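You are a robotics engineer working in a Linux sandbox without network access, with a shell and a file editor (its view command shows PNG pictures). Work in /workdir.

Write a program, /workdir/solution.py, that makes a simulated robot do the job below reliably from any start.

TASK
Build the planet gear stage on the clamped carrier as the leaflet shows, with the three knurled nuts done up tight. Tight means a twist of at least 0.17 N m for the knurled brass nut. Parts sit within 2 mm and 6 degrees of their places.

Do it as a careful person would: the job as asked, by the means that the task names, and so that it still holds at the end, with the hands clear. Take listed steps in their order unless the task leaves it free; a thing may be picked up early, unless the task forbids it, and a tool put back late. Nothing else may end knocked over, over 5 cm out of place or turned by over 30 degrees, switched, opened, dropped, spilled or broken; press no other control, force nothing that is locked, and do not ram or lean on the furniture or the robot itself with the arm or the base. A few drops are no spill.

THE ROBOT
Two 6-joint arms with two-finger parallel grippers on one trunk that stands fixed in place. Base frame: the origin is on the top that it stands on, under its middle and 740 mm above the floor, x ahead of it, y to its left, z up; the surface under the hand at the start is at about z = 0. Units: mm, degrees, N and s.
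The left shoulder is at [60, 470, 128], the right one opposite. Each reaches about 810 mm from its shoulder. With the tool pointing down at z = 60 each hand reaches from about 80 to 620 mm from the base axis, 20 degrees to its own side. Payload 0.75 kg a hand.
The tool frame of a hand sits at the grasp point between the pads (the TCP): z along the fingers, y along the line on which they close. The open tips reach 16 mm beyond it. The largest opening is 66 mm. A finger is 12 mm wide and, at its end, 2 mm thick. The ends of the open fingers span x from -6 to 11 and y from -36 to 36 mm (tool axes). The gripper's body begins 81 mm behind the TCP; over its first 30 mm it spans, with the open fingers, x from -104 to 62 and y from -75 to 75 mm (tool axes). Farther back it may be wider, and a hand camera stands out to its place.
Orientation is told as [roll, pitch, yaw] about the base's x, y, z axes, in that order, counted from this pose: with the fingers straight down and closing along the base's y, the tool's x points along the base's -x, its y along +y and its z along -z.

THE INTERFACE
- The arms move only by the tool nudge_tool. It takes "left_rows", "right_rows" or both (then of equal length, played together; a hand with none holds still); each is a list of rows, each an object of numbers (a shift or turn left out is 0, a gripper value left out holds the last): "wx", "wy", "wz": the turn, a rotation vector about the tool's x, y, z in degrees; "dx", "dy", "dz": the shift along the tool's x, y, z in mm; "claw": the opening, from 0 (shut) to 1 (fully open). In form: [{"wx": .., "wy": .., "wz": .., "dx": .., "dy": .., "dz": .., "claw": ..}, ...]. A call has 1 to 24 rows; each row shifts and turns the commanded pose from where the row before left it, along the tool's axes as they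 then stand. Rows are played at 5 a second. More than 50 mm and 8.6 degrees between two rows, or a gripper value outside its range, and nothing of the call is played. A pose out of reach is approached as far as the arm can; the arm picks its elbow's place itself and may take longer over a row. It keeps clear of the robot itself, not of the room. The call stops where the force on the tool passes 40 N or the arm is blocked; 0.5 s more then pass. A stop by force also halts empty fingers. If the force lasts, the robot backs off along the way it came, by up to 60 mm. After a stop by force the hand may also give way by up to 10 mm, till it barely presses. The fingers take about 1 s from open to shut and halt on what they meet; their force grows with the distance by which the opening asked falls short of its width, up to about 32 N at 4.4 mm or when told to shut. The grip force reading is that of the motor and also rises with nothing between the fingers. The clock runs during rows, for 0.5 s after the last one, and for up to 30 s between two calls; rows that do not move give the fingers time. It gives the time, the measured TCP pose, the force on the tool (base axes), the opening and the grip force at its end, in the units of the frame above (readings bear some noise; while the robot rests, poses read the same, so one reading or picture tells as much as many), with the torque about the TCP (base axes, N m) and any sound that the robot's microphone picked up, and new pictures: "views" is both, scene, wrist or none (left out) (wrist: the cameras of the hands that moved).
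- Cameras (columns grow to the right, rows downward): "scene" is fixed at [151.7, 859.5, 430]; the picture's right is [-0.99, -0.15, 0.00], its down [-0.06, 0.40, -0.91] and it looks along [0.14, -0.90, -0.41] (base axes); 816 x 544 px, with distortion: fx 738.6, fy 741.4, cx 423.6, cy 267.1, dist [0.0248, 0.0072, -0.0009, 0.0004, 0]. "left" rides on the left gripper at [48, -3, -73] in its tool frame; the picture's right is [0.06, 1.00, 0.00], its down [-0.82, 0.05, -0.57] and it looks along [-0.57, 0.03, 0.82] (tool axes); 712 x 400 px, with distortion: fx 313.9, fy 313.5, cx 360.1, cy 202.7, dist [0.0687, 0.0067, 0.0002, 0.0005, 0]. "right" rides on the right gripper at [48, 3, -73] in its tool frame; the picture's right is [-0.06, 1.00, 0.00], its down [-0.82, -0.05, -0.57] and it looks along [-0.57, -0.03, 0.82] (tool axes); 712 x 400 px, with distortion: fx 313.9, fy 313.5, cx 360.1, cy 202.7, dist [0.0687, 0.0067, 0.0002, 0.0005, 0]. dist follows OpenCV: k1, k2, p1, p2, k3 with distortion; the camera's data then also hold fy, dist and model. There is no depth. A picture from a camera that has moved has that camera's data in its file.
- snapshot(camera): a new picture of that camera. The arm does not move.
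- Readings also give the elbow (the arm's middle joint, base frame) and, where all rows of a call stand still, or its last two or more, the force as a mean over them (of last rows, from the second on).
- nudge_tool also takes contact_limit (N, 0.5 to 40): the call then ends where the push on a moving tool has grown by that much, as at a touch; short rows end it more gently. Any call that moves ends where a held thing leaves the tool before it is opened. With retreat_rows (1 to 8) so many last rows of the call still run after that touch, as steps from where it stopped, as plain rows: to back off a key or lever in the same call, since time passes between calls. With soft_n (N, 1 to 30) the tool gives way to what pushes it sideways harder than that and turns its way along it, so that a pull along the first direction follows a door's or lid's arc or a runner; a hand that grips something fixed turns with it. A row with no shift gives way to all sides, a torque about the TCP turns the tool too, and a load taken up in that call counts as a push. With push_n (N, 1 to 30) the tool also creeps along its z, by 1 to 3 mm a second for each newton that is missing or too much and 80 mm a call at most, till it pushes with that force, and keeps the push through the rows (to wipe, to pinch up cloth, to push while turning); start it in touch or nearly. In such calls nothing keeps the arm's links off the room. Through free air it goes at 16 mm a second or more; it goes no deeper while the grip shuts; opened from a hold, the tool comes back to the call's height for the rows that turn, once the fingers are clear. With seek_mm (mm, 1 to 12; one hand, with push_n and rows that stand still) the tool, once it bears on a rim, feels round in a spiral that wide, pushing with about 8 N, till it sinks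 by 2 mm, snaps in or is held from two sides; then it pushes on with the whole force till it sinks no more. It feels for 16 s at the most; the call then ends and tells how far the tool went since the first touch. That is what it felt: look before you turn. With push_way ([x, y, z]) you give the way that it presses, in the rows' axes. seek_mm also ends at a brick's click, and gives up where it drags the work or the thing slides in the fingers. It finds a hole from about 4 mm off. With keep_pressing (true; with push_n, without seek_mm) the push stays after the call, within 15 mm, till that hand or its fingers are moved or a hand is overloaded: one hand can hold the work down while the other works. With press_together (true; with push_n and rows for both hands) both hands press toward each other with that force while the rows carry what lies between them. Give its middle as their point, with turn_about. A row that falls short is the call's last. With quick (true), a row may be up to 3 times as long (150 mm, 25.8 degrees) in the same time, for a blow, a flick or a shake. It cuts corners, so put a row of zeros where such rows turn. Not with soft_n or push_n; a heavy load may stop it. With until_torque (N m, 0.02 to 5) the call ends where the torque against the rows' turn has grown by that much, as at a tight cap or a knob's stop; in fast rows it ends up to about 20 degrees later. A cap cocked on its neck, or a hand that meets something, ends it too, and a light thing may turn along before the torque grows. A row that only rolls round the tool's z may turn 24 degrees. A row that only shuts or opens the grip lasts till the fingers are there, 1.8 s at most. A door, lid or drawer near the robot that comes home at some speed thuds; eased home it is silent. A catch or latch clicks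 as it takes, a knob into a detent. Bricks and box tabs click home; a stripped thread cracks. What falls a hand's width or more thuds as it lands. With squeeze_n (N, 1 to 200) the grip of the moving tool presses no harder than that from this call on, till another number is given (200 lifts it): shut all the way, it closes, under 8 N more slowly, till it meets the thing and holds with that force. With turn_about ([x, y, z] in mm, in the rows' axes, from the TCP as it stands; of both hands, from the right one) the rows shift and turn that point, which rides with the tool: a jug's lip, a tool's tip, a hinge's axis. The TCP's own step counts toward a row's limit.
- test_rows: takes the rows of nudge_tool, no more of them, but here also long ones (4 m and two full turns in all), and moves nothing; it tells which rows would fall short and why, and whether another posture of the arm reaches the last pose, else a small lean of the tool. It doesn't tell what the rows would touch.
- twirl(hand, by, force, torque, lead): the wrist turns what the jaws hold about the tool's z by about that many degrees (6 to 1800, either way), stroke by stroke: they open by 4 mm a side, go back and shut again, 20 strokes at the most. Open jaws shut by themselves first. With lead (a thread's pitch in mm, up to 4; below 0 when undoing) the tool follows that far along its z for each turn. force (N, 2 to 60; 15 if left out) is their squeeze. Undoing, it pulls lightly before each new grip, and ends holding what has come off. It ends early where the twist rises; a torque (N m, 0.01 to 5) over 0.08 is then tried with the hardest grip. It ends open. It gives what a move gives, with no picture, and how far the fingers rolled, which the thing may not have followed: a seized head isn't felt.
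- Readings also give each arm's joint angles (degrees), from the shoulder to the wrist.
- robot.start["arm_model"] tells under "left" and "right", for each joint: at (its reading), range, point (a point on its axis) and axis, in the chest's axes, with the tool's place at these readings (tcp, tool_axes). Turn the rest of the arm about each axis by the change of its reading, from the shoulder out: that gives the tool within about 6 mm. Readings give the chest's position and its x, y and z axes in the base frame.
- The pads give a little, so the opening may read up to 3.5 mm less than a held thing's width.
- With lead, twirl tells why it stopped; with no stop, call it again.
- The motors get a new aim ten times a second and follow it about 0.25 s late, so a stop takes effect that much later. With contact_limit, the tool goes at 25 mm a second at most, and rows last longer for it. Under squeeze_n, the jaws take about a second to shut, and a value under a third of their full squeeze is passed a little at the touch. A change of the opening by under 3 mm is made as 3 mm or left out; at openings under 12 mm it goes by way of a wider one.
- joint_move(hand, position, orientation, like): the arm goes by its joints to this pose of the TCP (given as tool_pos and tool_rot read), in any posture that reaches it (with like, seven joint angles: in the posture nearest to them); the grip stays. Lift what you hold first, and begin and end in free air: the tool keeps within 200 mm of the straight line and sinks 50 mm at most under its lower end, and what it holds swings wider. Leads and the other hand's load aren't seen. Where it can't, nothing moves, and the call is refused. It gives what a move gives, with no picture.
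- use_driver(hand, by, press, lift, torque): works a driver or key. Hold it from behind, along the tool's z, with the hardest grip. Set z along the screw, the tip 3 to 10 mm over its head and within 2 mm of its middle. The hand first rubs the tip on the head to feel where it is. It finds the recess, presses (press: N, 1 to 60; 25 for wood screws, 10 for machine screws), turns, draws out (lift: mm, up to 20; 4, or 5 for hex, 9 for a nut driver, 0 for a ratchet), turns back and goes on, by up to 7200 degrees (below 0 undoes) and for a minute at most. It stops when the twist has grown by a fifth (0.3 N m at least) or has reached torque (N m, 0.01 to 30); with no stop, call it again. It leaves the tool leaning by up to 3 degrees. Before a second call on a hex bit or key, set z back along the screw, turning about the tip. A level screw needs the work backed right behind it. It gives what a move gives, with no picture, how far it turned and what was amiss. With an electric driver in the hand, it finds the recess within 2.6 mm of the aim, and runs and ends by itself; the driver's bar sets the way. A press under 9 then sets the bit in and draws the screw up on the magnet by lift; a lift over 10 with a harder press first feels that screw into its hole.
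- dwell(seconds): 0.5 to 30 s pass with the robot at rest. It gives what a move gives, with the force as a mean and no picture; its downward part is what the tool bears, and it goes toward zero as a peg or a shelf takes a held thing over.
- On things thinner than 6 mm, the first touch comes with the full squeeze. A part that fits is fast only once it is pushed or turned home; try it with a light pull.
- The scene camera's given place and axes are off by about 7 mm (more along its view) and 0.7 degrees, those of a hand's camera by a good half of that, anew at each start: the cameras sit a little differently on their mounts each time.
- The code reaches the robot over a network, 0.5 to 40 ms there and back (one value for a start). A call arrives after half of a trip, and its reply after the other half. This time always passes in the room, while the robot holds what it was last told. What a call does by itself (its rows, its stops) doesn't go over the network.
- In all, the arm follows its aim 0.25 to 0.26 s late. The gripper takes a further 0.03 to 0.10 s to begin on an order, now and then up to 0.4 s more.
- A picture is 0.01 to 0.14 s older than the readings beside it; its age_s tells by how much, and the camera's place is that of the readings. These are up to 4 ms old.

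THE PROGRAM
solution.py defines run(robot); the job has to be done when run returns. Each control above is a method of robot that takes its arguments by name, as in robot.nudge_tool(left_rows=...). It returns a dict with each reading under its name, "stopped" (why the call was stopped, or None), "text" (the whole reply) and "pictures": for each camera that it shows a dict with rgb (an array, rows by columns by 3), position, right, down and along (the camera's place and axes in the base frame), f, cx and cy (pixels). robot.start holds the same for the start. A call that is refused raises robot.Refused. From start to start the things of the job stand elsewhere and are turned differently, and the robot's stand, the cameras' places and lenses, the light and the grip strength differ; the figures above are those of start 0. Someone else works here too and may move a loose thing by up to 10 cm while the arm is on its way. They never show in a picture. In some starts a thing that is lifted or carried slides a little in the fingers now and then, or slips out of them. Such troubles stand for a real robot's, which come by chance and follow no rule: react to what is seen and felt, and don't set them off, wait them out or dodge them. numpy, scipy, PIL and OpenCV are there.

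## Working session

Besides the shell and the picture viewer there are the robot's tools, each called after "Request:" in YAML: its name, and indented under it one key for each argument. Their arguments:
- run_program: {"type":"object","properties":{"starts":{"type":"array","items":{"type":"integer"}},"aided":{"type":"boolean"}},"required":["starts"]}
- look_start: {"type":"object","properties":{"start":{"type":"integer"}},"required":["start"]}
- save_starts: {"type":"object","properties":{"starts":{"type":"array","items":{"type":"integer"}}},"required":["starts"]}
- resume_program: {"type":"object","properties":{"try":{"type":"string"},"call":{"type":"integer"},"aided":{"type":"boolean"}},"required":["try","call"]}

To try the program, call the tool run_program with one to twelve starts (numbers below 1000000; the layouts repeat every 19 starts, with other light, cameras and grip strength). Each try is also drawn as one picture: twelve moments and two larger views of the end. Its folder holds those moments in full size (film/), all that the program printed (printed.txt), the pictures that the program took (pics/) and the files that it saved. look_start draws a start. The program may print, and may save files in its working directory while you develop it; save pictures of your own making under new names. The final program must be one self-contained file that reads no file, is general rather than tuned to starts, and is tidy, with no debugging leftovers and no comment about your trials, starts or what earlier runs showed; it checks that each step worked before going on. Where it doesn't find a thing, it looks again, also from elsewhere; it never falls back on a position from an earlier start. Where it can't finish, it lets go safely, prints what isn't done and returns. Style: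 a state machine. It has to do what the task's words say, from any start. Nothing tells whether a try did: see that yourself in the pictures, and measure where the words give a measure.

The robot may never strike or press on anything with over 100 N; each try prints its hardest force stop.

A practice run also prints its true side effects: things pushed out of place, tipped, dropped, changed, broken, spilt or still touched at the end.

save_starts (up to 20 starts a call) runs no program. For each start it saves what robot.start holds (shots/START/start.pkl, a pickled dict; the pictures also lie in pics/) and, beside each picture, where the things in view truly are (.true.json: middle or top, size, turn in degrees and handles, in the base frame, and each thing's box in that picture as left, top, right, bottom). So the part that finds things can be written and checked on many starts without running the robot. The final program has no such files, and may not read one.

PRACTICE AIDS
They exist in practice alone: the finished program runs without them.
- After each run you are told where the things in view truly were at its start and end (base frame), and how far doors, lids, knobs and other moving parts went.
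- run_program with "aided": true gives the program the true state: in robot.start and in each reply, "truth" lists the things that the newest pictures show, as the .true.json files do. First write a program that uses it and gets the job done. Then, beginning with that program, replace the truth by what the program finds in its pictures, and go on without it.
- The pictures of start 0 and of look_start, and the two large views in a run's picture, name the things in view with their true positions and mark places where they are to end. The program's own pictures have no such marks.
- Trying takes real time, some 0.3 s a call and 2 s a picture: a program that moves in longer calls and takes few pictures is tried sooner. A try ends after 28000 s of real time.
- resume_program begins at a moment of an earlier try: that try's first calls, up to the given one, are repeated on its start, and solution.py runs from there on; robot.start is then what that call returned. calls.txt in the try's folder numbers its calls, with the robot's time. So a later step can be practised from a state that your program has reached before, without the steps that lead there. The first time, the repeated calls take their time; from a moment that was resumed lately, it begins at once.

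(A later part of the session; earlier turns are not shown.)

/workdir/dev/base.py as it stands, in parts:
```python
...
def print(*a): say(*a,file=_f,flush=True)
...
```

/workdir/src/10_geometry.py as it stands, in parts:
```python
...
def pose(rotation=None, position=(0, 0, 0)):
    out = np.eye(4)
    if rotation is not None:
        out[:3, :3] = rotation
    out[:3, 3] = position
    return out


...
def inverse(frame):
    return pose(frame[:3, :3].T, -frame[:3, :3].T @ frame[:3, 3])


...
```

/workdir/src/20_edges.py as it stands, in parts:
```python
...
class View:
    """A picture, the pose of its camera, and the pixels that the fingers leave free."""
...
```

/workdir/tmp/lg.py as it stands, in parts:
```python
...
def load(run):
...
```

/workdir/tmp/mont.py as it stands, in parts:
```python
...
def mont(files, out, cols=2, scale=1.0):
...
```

View /workdir/tmp/a.png

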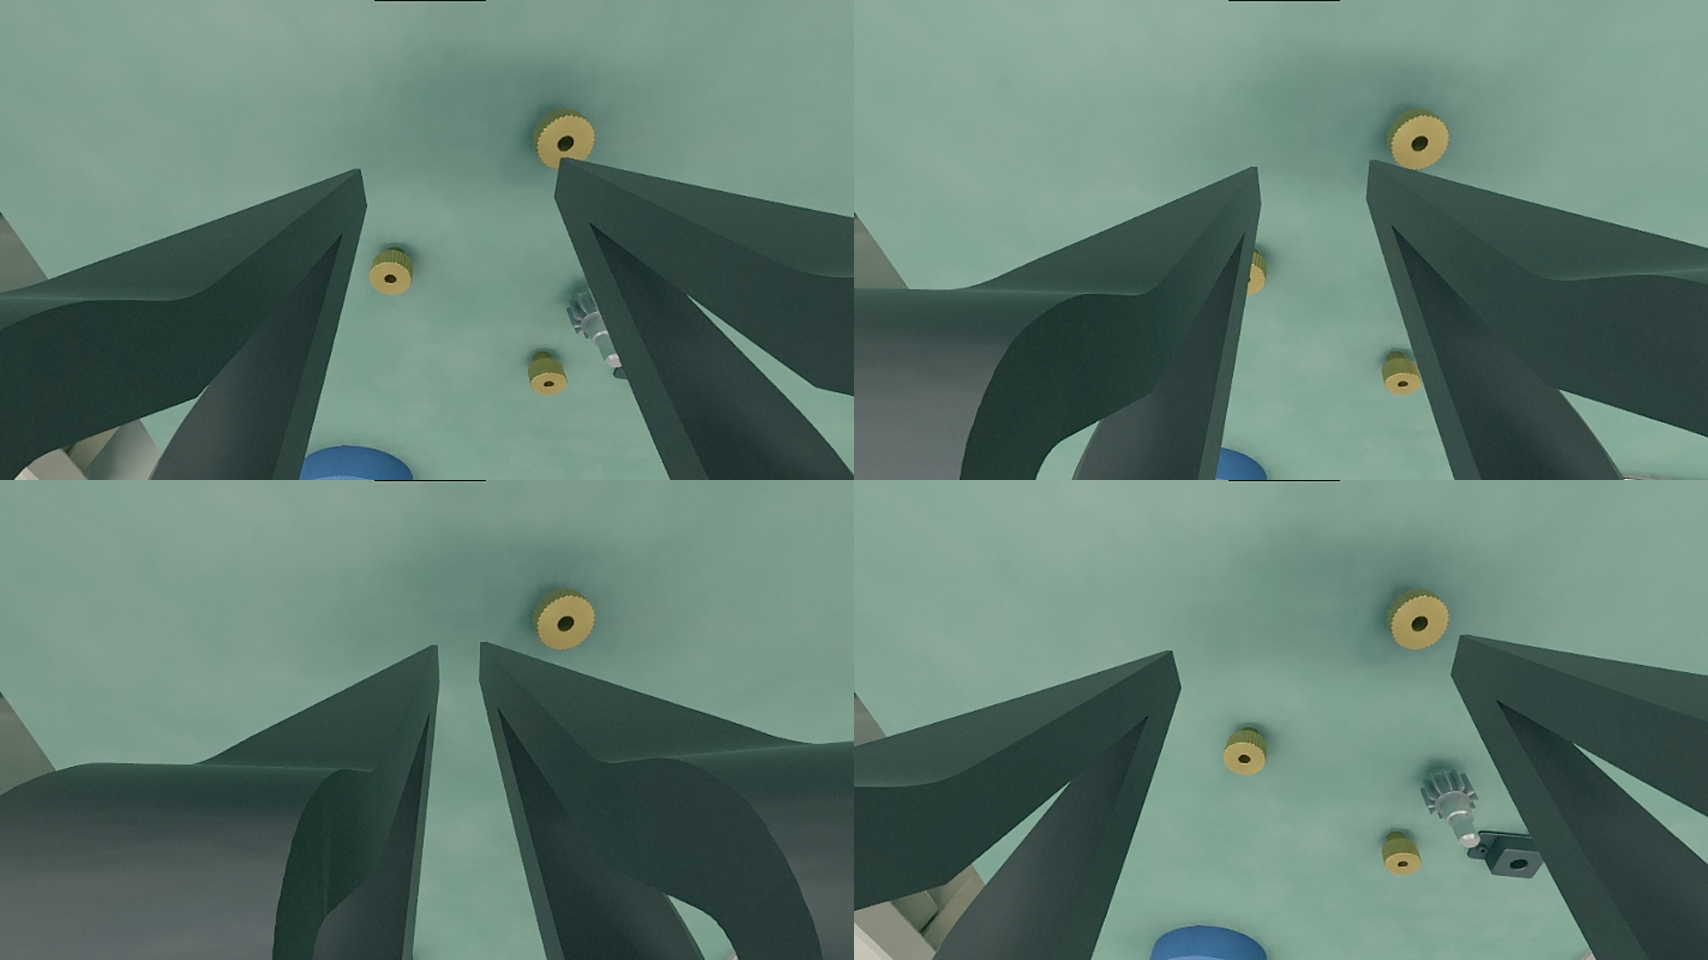

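```bash
cd /workdir && ls && wc -l src/* dev/* tmp/*.py && cat src/00_head.py src/10_geometry.py
```

```text
dev
pics
runs
shots
solution.py
src
start0
tmp
    9 src/00_head.py
   78 src/10_geometry.py
  233 src/20_edges.py
  100 dev/base.py
   27 dev/e1.py
   40 dev/e2.py
   29 dev/e3.py
   28 tmp/ba0.py
   13 tmp/col.py
   38 tmp/kin1.py
   22 tmp/lay.py
   10 tmp/lg.py
   22 tmp/lib.py
   12 tmp/mont.py
  661 total
"""Builds the planet gear stage on the clamped carrier."""

from dataclasses import dataclass
from functools import cached_property

import cv2
import numpy as np
from scipy.spatial.transform import Rotation

# ---------------------------------------------------------------- geometry (mm, degrees)

UP = np.array([0.0, 0.0, 1.0])
TOOL_DOWN = np.diag([-1.0, 1.0, -1.0])


def rot(vector):
    """Rotation matrix of a rotation vector."""
    return cv2.Rodrigues(np.radians(np.asarray(vector, float)))[0]


def rotvec(matrix):
    """Rotation vector of a rotation matrix or a pose."""
    return Rotation.from_matrix(matrix[:3, :3]).as_rotvec(degrees=True)


def pose(rotation=None, position=(0, 0, 0)):
    out = np.eye(4)
    if rotation is not None:
        out[:3, :3] = rotation
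    out[:3, 3] = position
    return out


def upright(x, y, z=0.0, yaw=0.0):
    return pose(rot([0, 0, yaw]), [x, y, z])


def shifted(frame, by):
    return pose(frame[:3, :3], frame[:3, 3] + by)


def stepped(frame, step):
    """The pose after a shift and a turn about its own origin, both in the outer axes."""
    return pose(rot(step[3:]) @ frame[:3, :3], frame[:3, 3] + step[:3])


def step_between(a, b):
    """The step that takes pose a to pose b."""
    return np.r_[b[:3, 3] - a[:3, 3], rotvec(b[:3, :3] @ a[:3, :3].T)]


def inverse(frame):
    return pose(frame[:3, :3].T, -frame[:3, :3].T @ frame[:3, 3])


def apply(frame, points):
    return np.asarray(points, float) @ frame[:3, :3].T + frame[:3, 3]


def polar(radius, angle):
    return radius * np.array([np.cos(np.radians(angle)), np.sin(np.radians(angle))])


def bearing_of(vector):
    return np.degrees(np.arctan2(vector[1], vector[0]))


def yaw_of(frame):
    return bearing_of(frame[:2, 0])


def tilt_of(frame):
    return np.degrees(np.arccos(np.clip(frame[2, 2], -1, 1)))


def wrap(angle, period=360.0):
    return (angle + period / 2) % period - period / 2


def norm(vector):
    return float(np.linalg.norm(vector))


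def unit(vectors):
    return vectors / (np.linalg.norm(vectors, axis=-1, keepdims=True) + 1e-12)
```

```bash
cd /workdir && cat src/20_edges.py && cat dev/base.py && cat tmp/lib.py tmp/lg.py tmp/mont.py
```

```text
# ---------------------------------------------------------------- pictures and edge fitting

class Shape:
    """Edges of a thing in its own frame, and the upright tubes that make it opaque.

    rims: (x, y, radius, z, arc, weight), where arc says which half shows as an edge.
    sides: (x, y, radius, z0, z1, weight), the outlines of upright cylinders.
    lines: (from, to, weight).  tubes: (x, y, inner radius, outer radius, z0, z1).
    """

    ALL, NEAR, FAR = 0, 1, -1

    def __init__(self, rims=(), sides=(), lines=(), tubes=()):
        self.rims, self.sides, self.lines = list(rims), list(sides), list(lines)
        self.tubes = np.array(list(tubes), float).reshape(-1, 6)

    def moved(self, x, y, z, yaw=0.0):
        frame = upright(x, y, z, yaw)

        def xy(item):
            return tuple(apply(frame, [item[0], item[1], 0])[:2])

        return Shape([(*xy(r), r[2], r[3] + z, *r[4:]) for r in self.rims],
                     [(*xy(s), s[2], s[3] + z, s[4] + z, s[5]) for s in self.sides],
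                     [(apply(frame, a), apply(frame, b), w) for a, b, w in self.lines],
                     [(*xy(t), t[2], t[3], t[4] + z, t[5] + z) for t in self.tubes])

    def __add__(self, other):
        return Shape(self.rims + other.rims, self.sides + other.sides, self.lines + other.lines,
                     np.vstack([self.tubes, other.tubes]))

    def samples(self, eye, spacing):
        """Points, tangents and weights along the edges, for a camera at eye."""
        out = []
        for x, y, radius, z, arc, weight in self.rims:
            angles = np.linspace(0, 2 * np.pi, max(12, int(6.3 * radius / spacing)), endpoint=False)
            outward = np.c_[np.cos(angles), np.sin(angles), 0 * angles]
            if arc:
                outward = outward[arc * outward[:, :2] @ unit(eye[:2] - (x, y)) > -0.1]
            out.append((outward * radius + (x, y, z), np.cross(UP, outward), weight))
        lines = list(self.lines)
        for x, y, radius, z0, z1, weight in self.sides:
            away = eye[:2] - (x, y)
            if norm(away) > 1.2 * radius:
                half = np.degrees(np.arccos(radius / norm(away)))
                for sign in (-1, 1):
                    foot = polar(radius, bearing_of(away) + sign * half) + (x, y)
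                    lines.append(((*foot, z0), (*foot, z1), weight))
        for a, b, weight in lines:
            along = np.subtract(b, a)
            count = max(2, int(norm(along) / spacing))
            shares = (np.arange(count)[:, None] + 0.5) / count
            out.append((a + shares * along, np.tile(unit(along), (count, 1)), weight))
        return (np.vstack([o[0] for o in out]), np.vstack([o[1] for o in out]),
                np.concatenate([np.full(len(o[0]), float(o[2])) for o in out]))

    def hides(self, points, eye, margin=-0.25):
        """Which of the points lie behind a tube, grown by margin, for a camera at eye."""
        hidden = np.zeros(len(points), bool)
        ray = eye - points
        rise = np.where(abs(ray[:, 2]) < 1e-6, 1e-6, ray[:, 2])
        flat = (ray[:, :2] ** 2).sum(1) + 1e-9
        for x, y, inner, outer, z0, z1 in self.tubes:
            a, b = (z0 - margin - points[:, 2]) / rise, (z1 + margin - points[:, 2]) / rise
            enter, leave = np.maximum(np.minimum(a, b), 0), np.minimum(np.maximum(a, b), 1)
            start = points[:, :2] - (x, y)
            closest = np.clip(-(start * ray[:, :2]).sum(1) / flat, enter, leave)
            near, first, last = (np.linalg.norm(start + t[:, None] * ray[:, :2], axis=1)
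                                 for t in (closest, enter, leave))
            hidden |= (leave > enter) & (near < outer + margin) & (np.maximum(first, last) > inner - margin)
        return hidden


@dataclass
class Fit:
    pose: np.ndarray
    score: float          # share of the visible edge points that lie on an edge of the picture
    count: int            # number of visible edge points
    info: np.ndarray      # what the edges alone tell about a step of the pose


class View:
    """A picture, the pose of its camera, and the pixels that the fingers leave free."""

    def __init__(self, picture):
        self.rgb = picture['rgb'].astype(np.float32)
        self.focal = np.array([picture['f'], picture.get('fy', picture['f'])])
        self.centre = np.array([picture['cx'], picture['cy']])
        self.dist = np.array(picture.get('dist', np.zeros(5)), float)
        axes = np.array([picture['right'], picture['down'], picture['along']]).T
        self.camera = pose(Rotation.from_matrix(axes).as_matrix(), picture['position'])
        self.free = np.ones(self.rgb.shape[:2], bool)
        self.smooth = cv2.GaussianBlur(self.rgb, (0, 0), 0.7)

    @property
    def eye(self):
        return self.camera[:3, 3]

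    def project(self, points):
        local = apply(inverse(self.camera), points)
        flat = local[..., :2] / np.maximum(local[..., 2:], 1.0)
        x, y = flat[..., 0], flat[..., 1]
        r2 = np.minimum(x * x + y * y, 4.0)
        k1, k2, p1, p2, k3 = self.dist
        gain = 1 + r2 * (k1 + r2 * (k2 + r2 * k3))
        bent = np.stack([x * gain + 2 * p1 * x * y + p2 * (r2 + 2 * x * x),
                         y * gain + 2 * p2 * x * y + p1 * (r2 + 2 * y * y)], -1)
        return bent * self.focal + self.centre

    def rays(self, pixels):
        lens = np.array([[self.focal[0], 0, self.centre[0]], [0, self.focal[1], self.centre[1]], [0, 0, 1]])
        flat = cv2.undistortPoints(np.array(pixels, float).reshape(-1, 1, 2), lens, self.dist).reshape(-1, 2)
        return np.c_[flat, np.ones(len(flat))] @ self.camera[:3, :3].T

    def on_level(self, pixels, z):
        """Where the rays through the pixels meet the level z."""
        rays = self.rays(pixels)
        return self.eye + rays * ((z - self.eye[2]) / np.minimum(rays[:, 2:], -0.05))

    def shows(self, pixels, border=3):
        height, width = self.free.shape
        u, v = np.round(pixels).astype(int).T
        inside = (u >= border) & (u < width - border) & (v >= border) & (v < height - border)
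        return inside & self.free[np.clip(v, 0, height - 1), np.clip(u, 0, width - 1)]

    def edges(self, shape, frame, cover=(), pitch=3.0):
        """The shape's visible edge points, their tangents and weights, about pitch pixels apart.

        cover lists the (shape, pose) pairs of other things that may be in the way.
        """
        eye = apply(inverse(frame), self.eye)
        points, tangents, weights = shape.samples(eye, pitch * norm(eye) / self.focal[0])
        world = apply(frame, points)
        keep = self.shows(self.project(world))
        keep[keep] = ~shape.hides(points[keep], eye)
        for other, other_frame in cover:
            back = inverse(other_frame)
            keep[keep] = ~other.hides(apply(back, world[keep]), apply(back, self.eye), 0.7)
        return points[keep], tangents[keep], weights[keep]

    def normals(self, frame, points, tangents):
        """The pixels of edge points and the edges' normals there."""
        pixels = self.project(apply(frame, points))
        along = unit(self.project(apply(frame, points + 0.1 * tangents)) - pixels)
        return pixels, along[:, ::-1] * (1, -1)

    def nearest_edges(self, pixels, normals, reach):
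        """Offset along each normal to the likeliest edge within reach, and that edge's contrast."""
        offsets = np.arange(-np.ceil(reach) - 1, np.ceil(reach) + 1.1, 0.5)
        grid = (pixels[:, None] + offsets[:, None] * normals[:, None]).astype(np.float32)
        aside = (0.8 * normals[:, None, ::-1] * (1, -1)).astype(np.float32)
        profile = sum(cv2.remap(self.smooth, grid + side * aside, None, cv2.INTER_CUBIC,
                                borderMode=cv2.BORDER_REPLICATE) for side in (-1, 1)) / 2
        slope = np.linalg.norm(profile[:, 2:] - profile[:, :-2], axis=2)
        before, here, after = slope[:, :-2], slope[:, 1:-1], slope[:, 2:]
        contrast = here / (profile[:, 2:-2].mean(2) + 40)
        merit = np.sqrt(contrast) * np.exp(-(offsets[2:-2] / reach) ** 2) * (here >= before) * (here > after)
        at = np.arange(len(pixels)), merit.argmax(1)
        fine = 0.25 * (before[at] - after[at]) / np.minimum(before[at] - 2 * here[at] + after[at], -1e-6)
        return offsets[2:-2][at[1]] + np.clip(fine, -0.25, 0.25), contrast[at] * (merit[at] > 0)

    def match(self, frame, points, tangents, weights, reach):
        """Offsets to the picture's edges, their robust weights, and their rates of change with a step."""
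        pixels, normals = self.normals(frame, points, tangents)
        offsets, contrast = self.nearest_edges(pixels, normals, reach)
        trust = weights * np.clip(contrast / 0.08 - 0.25, 0, 1) / (1 + (offsets / (0.4 * reach)) ** 2) ** 2
        world = apply(frame, points)
        shift = np.stack([((self.project(world + 0.1 * axis) - pixels) * normals).sum(1) * 10
                          for axis in np.eye(3)], 1)
        return offsets, trust, np.c_[shift, np.radians(np.cross(world - frame[:3, 3], shift))]

    def fit(self, shape, frame, spread, cover=(), reaches=(4, 3, 2, 1.5, 1.5), prior=None):
        """Pose of the shape that lays its edges on the picture's, starting at frame.

        spread gives how far the pose may lie from the prior (frame, if left out): six standard
        deviations or their covariance.
        """
        prior = frame if prior is None else prior
        spread = np.asarray(spread, float)
        stiffness = np.linalg.inv(spread if spread.ndim == 2 else np.diag(spread ** 2))
        for reach in reaches:
            points, tangents, weights = self.edges(shape, frame, cover)
            if len(points) < 8:
                return Fit(frame, 0.0, len(points), np.zeros((6, 6)))
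            for _ in range(2):
                offsets, trust, rates = self.match(frame, points, tangents, weights, reach)
                weighted = rates.T * trust * (1.5 / reach) ** 2
                info = weighted @ rates
                pull = weighted @ offsets + stiffness @ step_between(frame, prior)
                frame = stepped(frame, np.linalg.solve(info + stiffness, pull))
        return Fit(frame, float(trust.sum() / weights.sum()), len(points), info)

    def search(self, shape, frame, radius, cover=()):
        """The frame, shifted across the line of sight by up to radius mm to where its edges fit best."""
        points, tangents, weights = self.edges(shape, frame, cover, pitch=4.0)
        if len(points) < 8:
            return frame
        middle = apply(frame, points.mean(0))
        depth = (middle - self.eye) @ self.camera[:3, 2]
        span = int(np.ceil(radius * self.focal[0] / depth))
        pixels, normals = self.normals(frame, points, tangents)
        ways = np.round(bearing_of(normals.T) / 22.5).astype(int) % 8
        maps = np.pad(self.edge_maps, ((0, 0), (span, span), (span, span)), constant_values=0.15)
        votes = np.zeros((2 * span + 1, 2 * span + 1), np.float32)
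        for (u, v), way, weight in zip(np.round(pixels).astype(int), ways, weights):
            votes += weight * maps[way, v:v + 2 * span + 1, u:u + 2 * span + 1]
        best = np.array(np.unravel_index(votes.argmax(), votes.shape))[::-1] - span
        return shifted(frame, self.eye + depth * self.rays(self.project(middle) + best)[0] - middle)

    @cached_property
    def edge_maps(self):
        """For eight directions, how clearly each pixel lies on an edge across that direction."""
        image = cv2.GaussianBlur(self.rgb, (0, 0), 1.2)
        light = image.mean(2, keepdims=True) + 40
        gx, gy = (cv2.Sobel(image, -1, *order, scale=0.125) / light for order in ((1, 0), (0, 1)))
        xx, xy, yy = (gx * gx).sum(2), (gx * gy).sum(2), (gy * gy).sum(2)
        total = xx + yy + 1e-9
        strength = np.clip(np.sqrt(total) / 0.08 - 0.15, 0, 1)
        maps = []
        for way in range(8):
            c, s = polar(1, 22.5 * way).astype(np.float32)
            maps.append(np.where(self.free, strength * ((c * c * xx + 2 * c * s * xy + s * s * yy) / total) ** 3, 0.15))
        return np.array(maps, np.float32)

    @cached_property
    def tint(self):
        """Redness, blueness and brightness (logarithms), each counted from the green table's."""
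        logs = np.log(cv2.GaussianBlur(self.rgb, (0, 0), 1.0) + 4)
        tint = np.dstack([logs[..., 0] - logs[..., 1], logs[..., 2] - logs[..., 1], logs[..., 1]])
        table = (tint[..., 0] < -0.18) & (tint[..., 1] < -0.04) & (tint[..., 2] > 4.1)
        return tint - np.median(tint[table] if table.sum() > 500 else tint.reshape(-1, 3), axis=0)


import numpy as np, pickle, time, os, sys, cv2
from scipy.spatial.transform import Rotation as Rot
R0=np.diag([-1.,1.,-1.])
J=[0,1,3,4,5,6]
def rpy(r): return Rot.from_euler('xyz',r,degrees=True).as_matrix()@R0
def torpy(R): return Rot.from_matrix(R@R0).as_euler('xyz',degrees=True)
_f=open('out.txt','w') if 'runs' in os.getcwd() else sys.stdout
say=print
def print(*a): say(*a,file=_f,flush=True)
def rv(v): return Rot.from_rotvec(v,degrees=True).as_matrix()
def vr(R): return Rot.from_matrix(R).as_rotvec(degrees=True)
class Rec:
    def __init__(s,robot):
        s.r=robot; s.log=[('start',{},robot.start)]; s.last=dict(robot.start); s.Refused=robot.Refused; s.start=robot.start
    def __getattr__(s,n):
        def f(**k):
            t=time.time(); o=getattr(s.r,n)(**k); o['wall']=time.time()-t
            c=dict(o); c['pictures']={a:{x:(cv2.imencode('.png',y)[1] if x=='rgb' else y) for x,y in b.items()} for a,b in o.get('pictures',{}).items()}
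            s.log.append((n,k,c)); s.last.update(o); return o
        return f
    def save(s,n='log.pkl'): pickle.dump(s.log,open(n,'wb'))
class K:
    def __init__(s,st,h):
        m=st['arm_model'][h]; s.at=np.array(m['at'])[J]; s.ax=np.array(m['axis'])[J]; s.ax/=np.linalg.norm(s.ax,axis=1)[:,None]; s.pt=np.array(m['point'])[J]+[0,0,128]; s.tcp=np.array(m['tcp'])+[0,0,128]; s.R=Rot.from_matrix(np.array(m['tool_axes']).T).as_matrix(); s.rng=np.array(m['range'])[J]
    def fk(s,q):
        R=np.eye(3); t=np.zeros(3); A=[];P=[]
        for i in range(6):
            A.append(R@s.ax[i]);P.append(R@s.pt[i]+t)
            r=rv(s.ax[i]*(q[i]-s.at[i]))
            t=t+R@(s.pt[i]-r@s.pt[i]); R=R@r
        p=R@s.tcp+t; A=np.array(A);P=np.array(P)
        return p,R@s.R,np.vstack([np.cross(A,p-P).T*np.pi/180,A.T])
    def ik(s,p,R,q):
        q=np.array(q,float)
        for i in range(60):
            a,A,Jm=s.fk(q); e=np.r_[p-a,vr(R@A.T)]
            if abs(e).max()<1e-3: return q
            d=np.linalg.solve(Jm.T@Jm+1e-4*np.eye(6),Jm.T@e); q+=d*min(1,15/abs(d).max())
        return None
    def ok(s,q): return q is not None and (q>s.rng[:,0]+3).all() and (q<s.rng[:,1]-3).all() and q[2]>19
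class Arm:
    def __init__(s,r,h):
        s.r=r; s.h=h; s.cp,s.cR=s.pose(); s.cR=R0.copy(); s.k=K(r.start,h); s.cq=s.k.ik(s.cp,s.cR,s.k.at); s.sg=1 if h=='left' else -1; s.sh=s.k.pt[1]
    def pose(s): return np.array(s.r.last[s.h+'_tool_pos']), rpy(s.r.last[s.h+'_tool_rot'])
    def polar(s,az,r,z,roll=0,pitch=0,side=0):
        a=-s.sg*az; p=np.array([s.sh[0]+r*np.cos(np.radians(a)),s.sh[1]+r*np.sin(np.radians(a)),z])
        return p, rv([0,0,a])@rv([side,pitch,0])@rv([0,0,roll])@R0
    def rows(s,p,R,n=None):
        q=s.k.ik(np.array(p,float),R,s.cq)
        if not s.k.ok(q): print('unreachable',s.h,np.round(p),q); return None
        if n is None:
            n=1
            while True:
                P=[s.k.fk(s.cq+(q-s.cq)*i/n)[:2] for i in range(n+1)]
                if all(np.linalg.norm(a[0]-b[0])<45 and np.linalg.norm(vr(a[1].T@b[1]))<8.3 for a,b in zip(P,P[1:])): break
                n+=1
        out=[]; q0=s.cq
        for i in range(1,n+1):
            a,A,_=s.k.fk(q0+(q-q0)*i/n); t=s.cR.T@(a-s.cp); w=vr(s.cR.T@A)
            out.append(dict(dx=t[0],dy=t[1],dz=t[2],wx=w[0],wy=w[1],wz=w[2])); s.cp,s.cR=a,A
        s.cq=q
        return [{k:float(v) for k,v in o.items()} for o in out]
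    def check(s,o):
        if o['stopped'] or any('reach' in k and k.startswith(s.h) for k in o):
            print('RESYNC',[l for l in o['text'].split('\n') if 'reach' in l],o['stopped']); s.cp,s.cR=s.pose(); s.cq=np.array(s.r.last[s.h+'_joint angles'])[J]
    def jm(s,p,R):
        q=s.k.ik(np.array(p,float),R,s.cq)
        if not s.k.ok(q): print('unreachable',s.h,np.round(p),q); return None
        t=s.r.last['t']
        try: o=s.r.joint_move(hand=s.h,position=[float(x) for x in p],orientation=[float(x) for x in torpy(R)],like=[float(x) for x in np.insert(q,2,0)])
        except s.r.Refused as e: print('refused',e); return None
        a,A=s.pose(); print(s.h,'jm dq',np.round(abs(q-s.cq).max()),np.round(p),'err',np.round(a-p,1),np.round(vr(A@R.T),1),o['stopped'],'dt %.1f'%(o['t']-t),'wall %.1f'%o['wall'])
        s.cp,s.cR,s.cq=np.array(p,float),R,q
        return o
    def play(s,rows,**k):
        while len(rows)>24:
            s.r.nudge_tool(**{s.h+'_rows':rows[:24]}); rows=rows[24:]
        return s.r.nudge_tool(**{s.h+'_rows':rows},**k)
    def go(s,p,R=None,claw=None,**k):
        if R is None: R=s.cR
        rows=s.rows(p,R)
        if rows is None: return
        if claw is not None: rows[0]['claw']=claw
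        o=s.play(rows+[{}],**k)
        s.check(o); q,Q=s.pose()
        print(s.h,'go',np.round(p,1),'err',np.round(q-p,1),np.round(vr(Q@R.T),1),o['stopped'],'t',o['t'],'wall %.2f'%o['wall'])
        return o
def both(r,A,B,a,b,claw=None,**k):
    x=A.rows(*a) or [{}]; y=B.rows(*b) or [{}]; n=max(len(x),len(y))+1
    x+=[{} for _ in range(n-len(x))]; y+=[{} for _ in range(n-len(y))]
    if claw is not None: x[0]['claw']=claw; y[0]['claw']=claw
    while len(x)>24:
        r.nudge_tool(left_rows=x[:24],right_rows=y[:24]); x=x[24:]; y=y[24:]
    o=r.nudge_tool(left_rows=x,right_rows=y,**k); A.check(o); B.check(o); print('both',o['stopped'],o['t'],o['wall'],np.round(A.pose()[0]-A.cp,1),np.round(B.pose()[0]-B.cp,1))
    return o
def backproj(pic,uv,z):
    Km=np.array([[pic['f'],0,pic['cx']],[0,pic['fy'],pic['cy']],[0,0,1]])
    n=cv2.undistortPoints(np.array(uv,float).reshape(-1,1,2),Km,np.array(pic['dist'])).reshape(-1,2)
    d=n[:,:1]*pic['right']+n[:,1:]*pic['down']+pic['along']
    return pic['position']+d*((z-pic['position'][2])/d[:,2:])
import glob,sys
for _f in sorted(glob.glob('/workdir/src/[0-9]*.py')): exec(compile(open(_f).read(),_f,'exec'))
from lg import load
from mont import mont
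np.set_printoptions(precision=2,suppress=True,linewidth=200)
def overlay(view,items,box=None,zoom=3,gam=.8):
    """items: (shape,frame,cover)"""
    pts=[]
    for it in items:
        p,t,w=view.edges(*it)
        if len(p)==0: pts.append((np.zeros((0,2)),[])); continue
        off,tr,_=view.match(it[1],p,t,w,1.5); pts.append((view.project(apply(it[1],p)),tr/w))
    if box is None:
        a=np.vstack([p for p,_ in pts]); box=np.r_[a.min(0)-8,a.max(0)+8]
    u0,v0,u1,v1=box
    if zoom>20: zoom=zoom/max(u1-u0,v1-v0)
    M=np.array([[zoom,0,-u0*zoom],[0,zoom,-v0*zoom]],float)
    im=cv2.warpAffine(view.rgb[...,::-1].copy(),M,(int((u1-u0)*zoom),int((v1-v0)*zoom)),flags=cv2.INTER_CUBIC)
    im=(255*(np.clip(im,0,255)/255)**gam).astype(np.uint8)
    for p,tr in pts:
        for (u,v),t in zip(p,tr): cv2.circle(im,(int((u-u0)*zoom*16),int((v-v0)*zoom*16)),14,(0,255,0) if t>.4 else (0,0,255),-1,cv2.LINE_AA,4)
    return im
import pickle,cv2,numpy as np
def load(run):
    log=pickle.load(open(f'/workdir/runs/{run}/log.pkl','rb')); out=[]; last=dict(log[0][2])
    for i,(n,k,o) in enumerate(log):
        last.update({a:b for a,b in o.items() if a!='pictures'})
        for c,p in o.get('pictures',{}).items():
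            p=dict(p)
            if p['rgb'].ndim<3: p['rgb']=cv2.imdecode(p['rgb'],1)
            p['cam']=c; p['i']=i; p['read']=dict(last); out.append(p)
    return log,out
import sys, cv2, numpy as np
def mont(files, out, cols=2, scale=1.0):
    ims=[cv2.imread(f) if isinstance(f,str) else f for f in files]
    ims=[cv2.resize(i,None,fx=scale,fy=scale,interpolation=cv2.INTER_AREA if scale<1 else cv2.INTER_CUBIC) if scale!=1 else i for i in ims]
    h=max(i.shape[0] for i in ims); w=max(i.shape[1] for i in ims)
    rows=(len(ims)+cols-1)//cols
    M=np.zeros((rows*h,cols*w,3),np.uint8)
    for k,i in enumerate(ims):
        M[k//cols*h:k//cols*h+i.shape[0], k%cols*w:k%cols*w+i.shape[1]]=i
    cv2.imwrite(out,M)
if __name__=='__main__':
    mont(sys.argv[4:], sys.argv[1], int(sys.argv[2]), float(sys.argv[3]))
```

```bash
cd /workdir && rm -f tmp/a.png && cat > tmp/v1.py <<'E'
from lib import *
log,P=load('004_start0')
ims=[P[i]['rgb'][...,::-1] for i in (19,21,27,30,45,50)]
print([(i,P[i]['cam']) for i in (19,21,27,30,45,50)], len(P))
mont(ims,'tmp/a.png',2,1.0)
E
python tmp/v1.py
```

```text
[(19, 'right'), (21, 'right'), (27, 'left'), (30, 'left'), (45, 'right'), (50, 'right')] 59
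```

View /workdir/tmp/a.png

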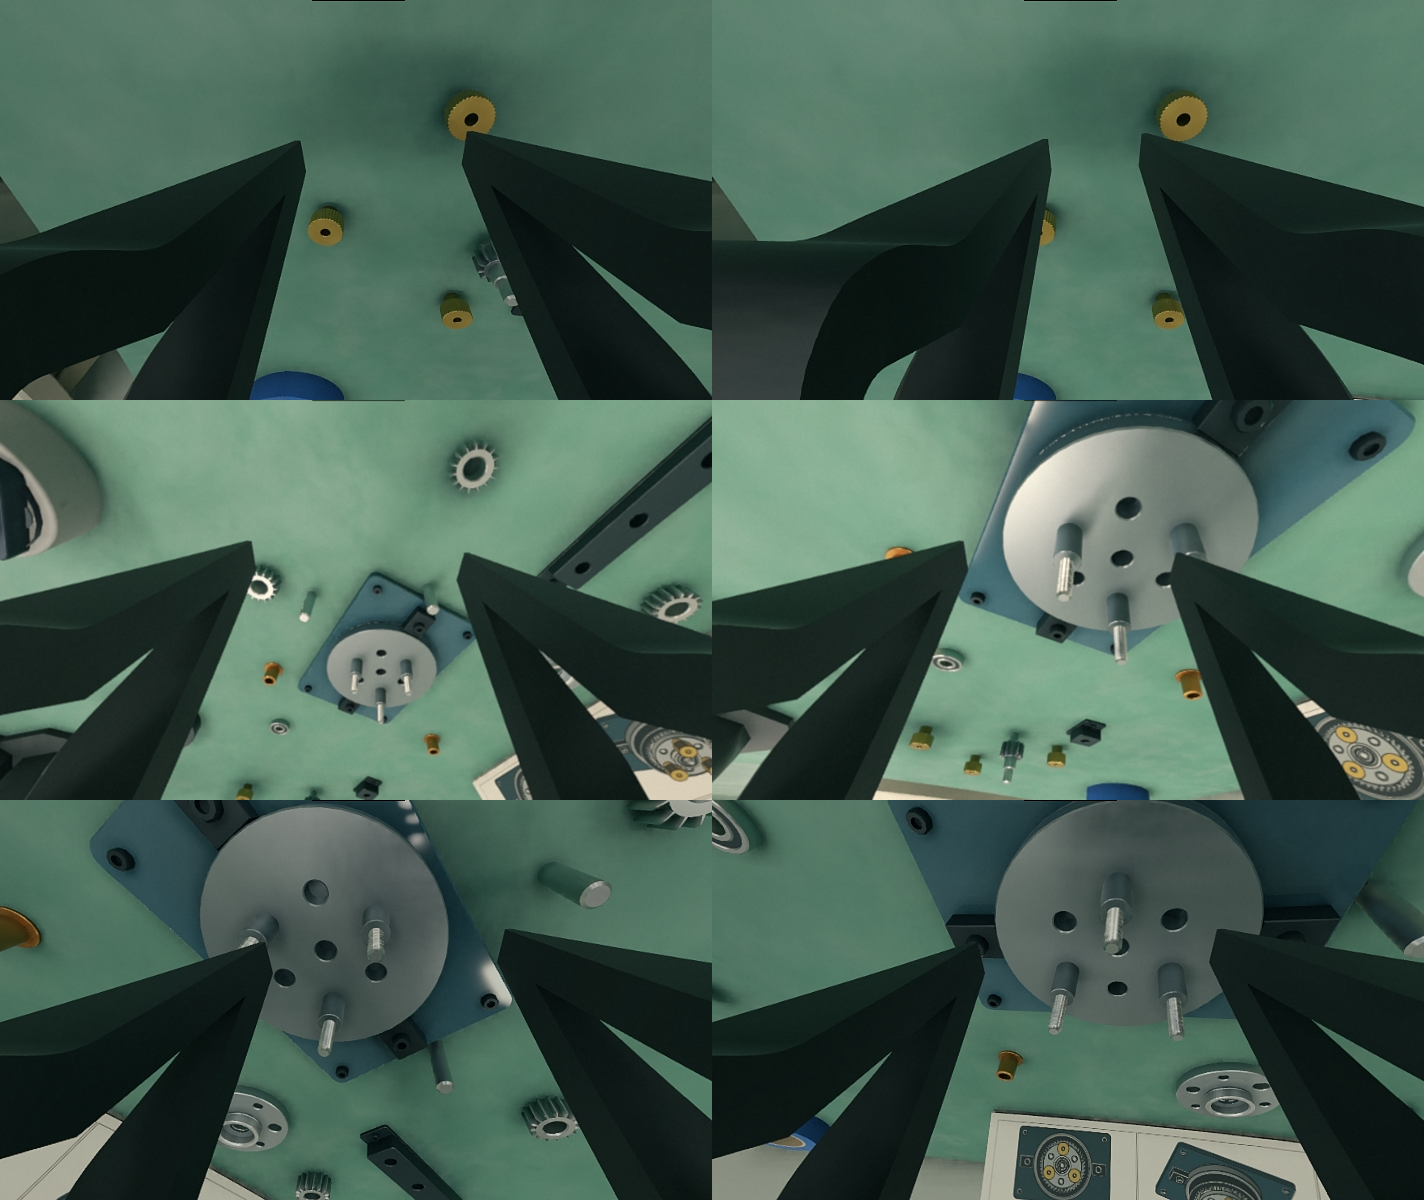

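View /workdir/start0/pics/000_scene.png

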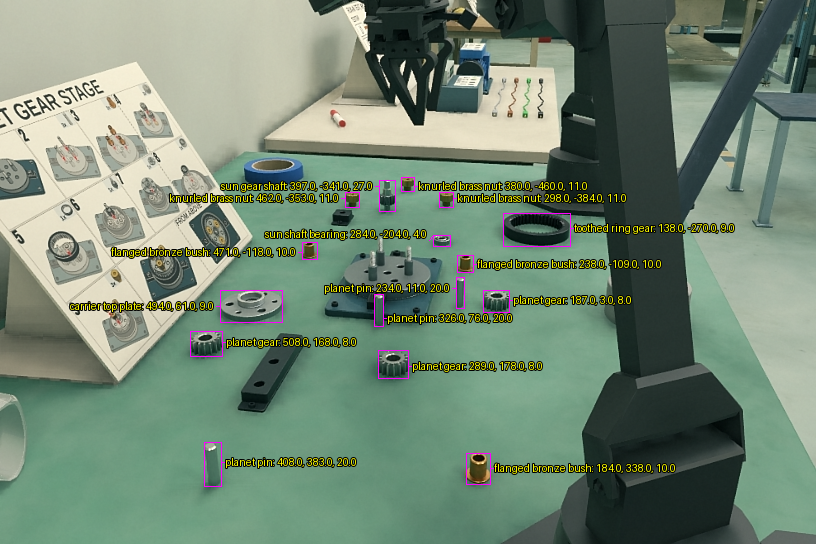

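```bash
cd /workdir && rm -f tmp/a.png && cat > tmp/v1.py <<'E'
from lib import *
log,P=load('004_start0')
ims=[]
for i in (20,22,24,26):
    p=P[i]; v=View(p); r=p['read']; h=p['cam']
    tool=pose(Rotation.from_euler('xyz',r[h+'_tool_rot'],degrees=True).as_matrix()@TOOL_DOWN,r[h+'_tool_pos'])
    c=inverse(tool)@v.camera
    print(i,h,r[h+'_opening'],c[:3,3],c[:3,2],v.focal,v.centre)
    im=(255*(p['rgb'][...,::-1]/255.)**.5).astype(np.uint8)
    ims.append(cv2.resize(im[110:260,200:520],None,fx=2.4,fy=2.4,interpolation=cv2.INTER_CUBIC))
mont(ims,'tmp/a.png',2,1.0)
E
python tmp/v1.py
```

```text
20 left 46.0 [ 47.23  -3.61 -73.32] [-0.57  0.03  0.82] [313.9 313.5] [360.1 202.7]
22 left 26.0 [ 47.22  -3.61 -73.4 ] [-0.57  0.03  0.82] [313.9 313.5] [360.1 202.7]
24 left 9.9 [ 47.28  -3.3  -73.5 ] [-0.57  0.04  0.82] [313.9 313.5] [360.1 202.7]
26 left 65.8 [ 47.28  -3.3  -73.4 ] [-0.57  0.04  0.82] [313.9 313.5] [360.1 202.7]
```

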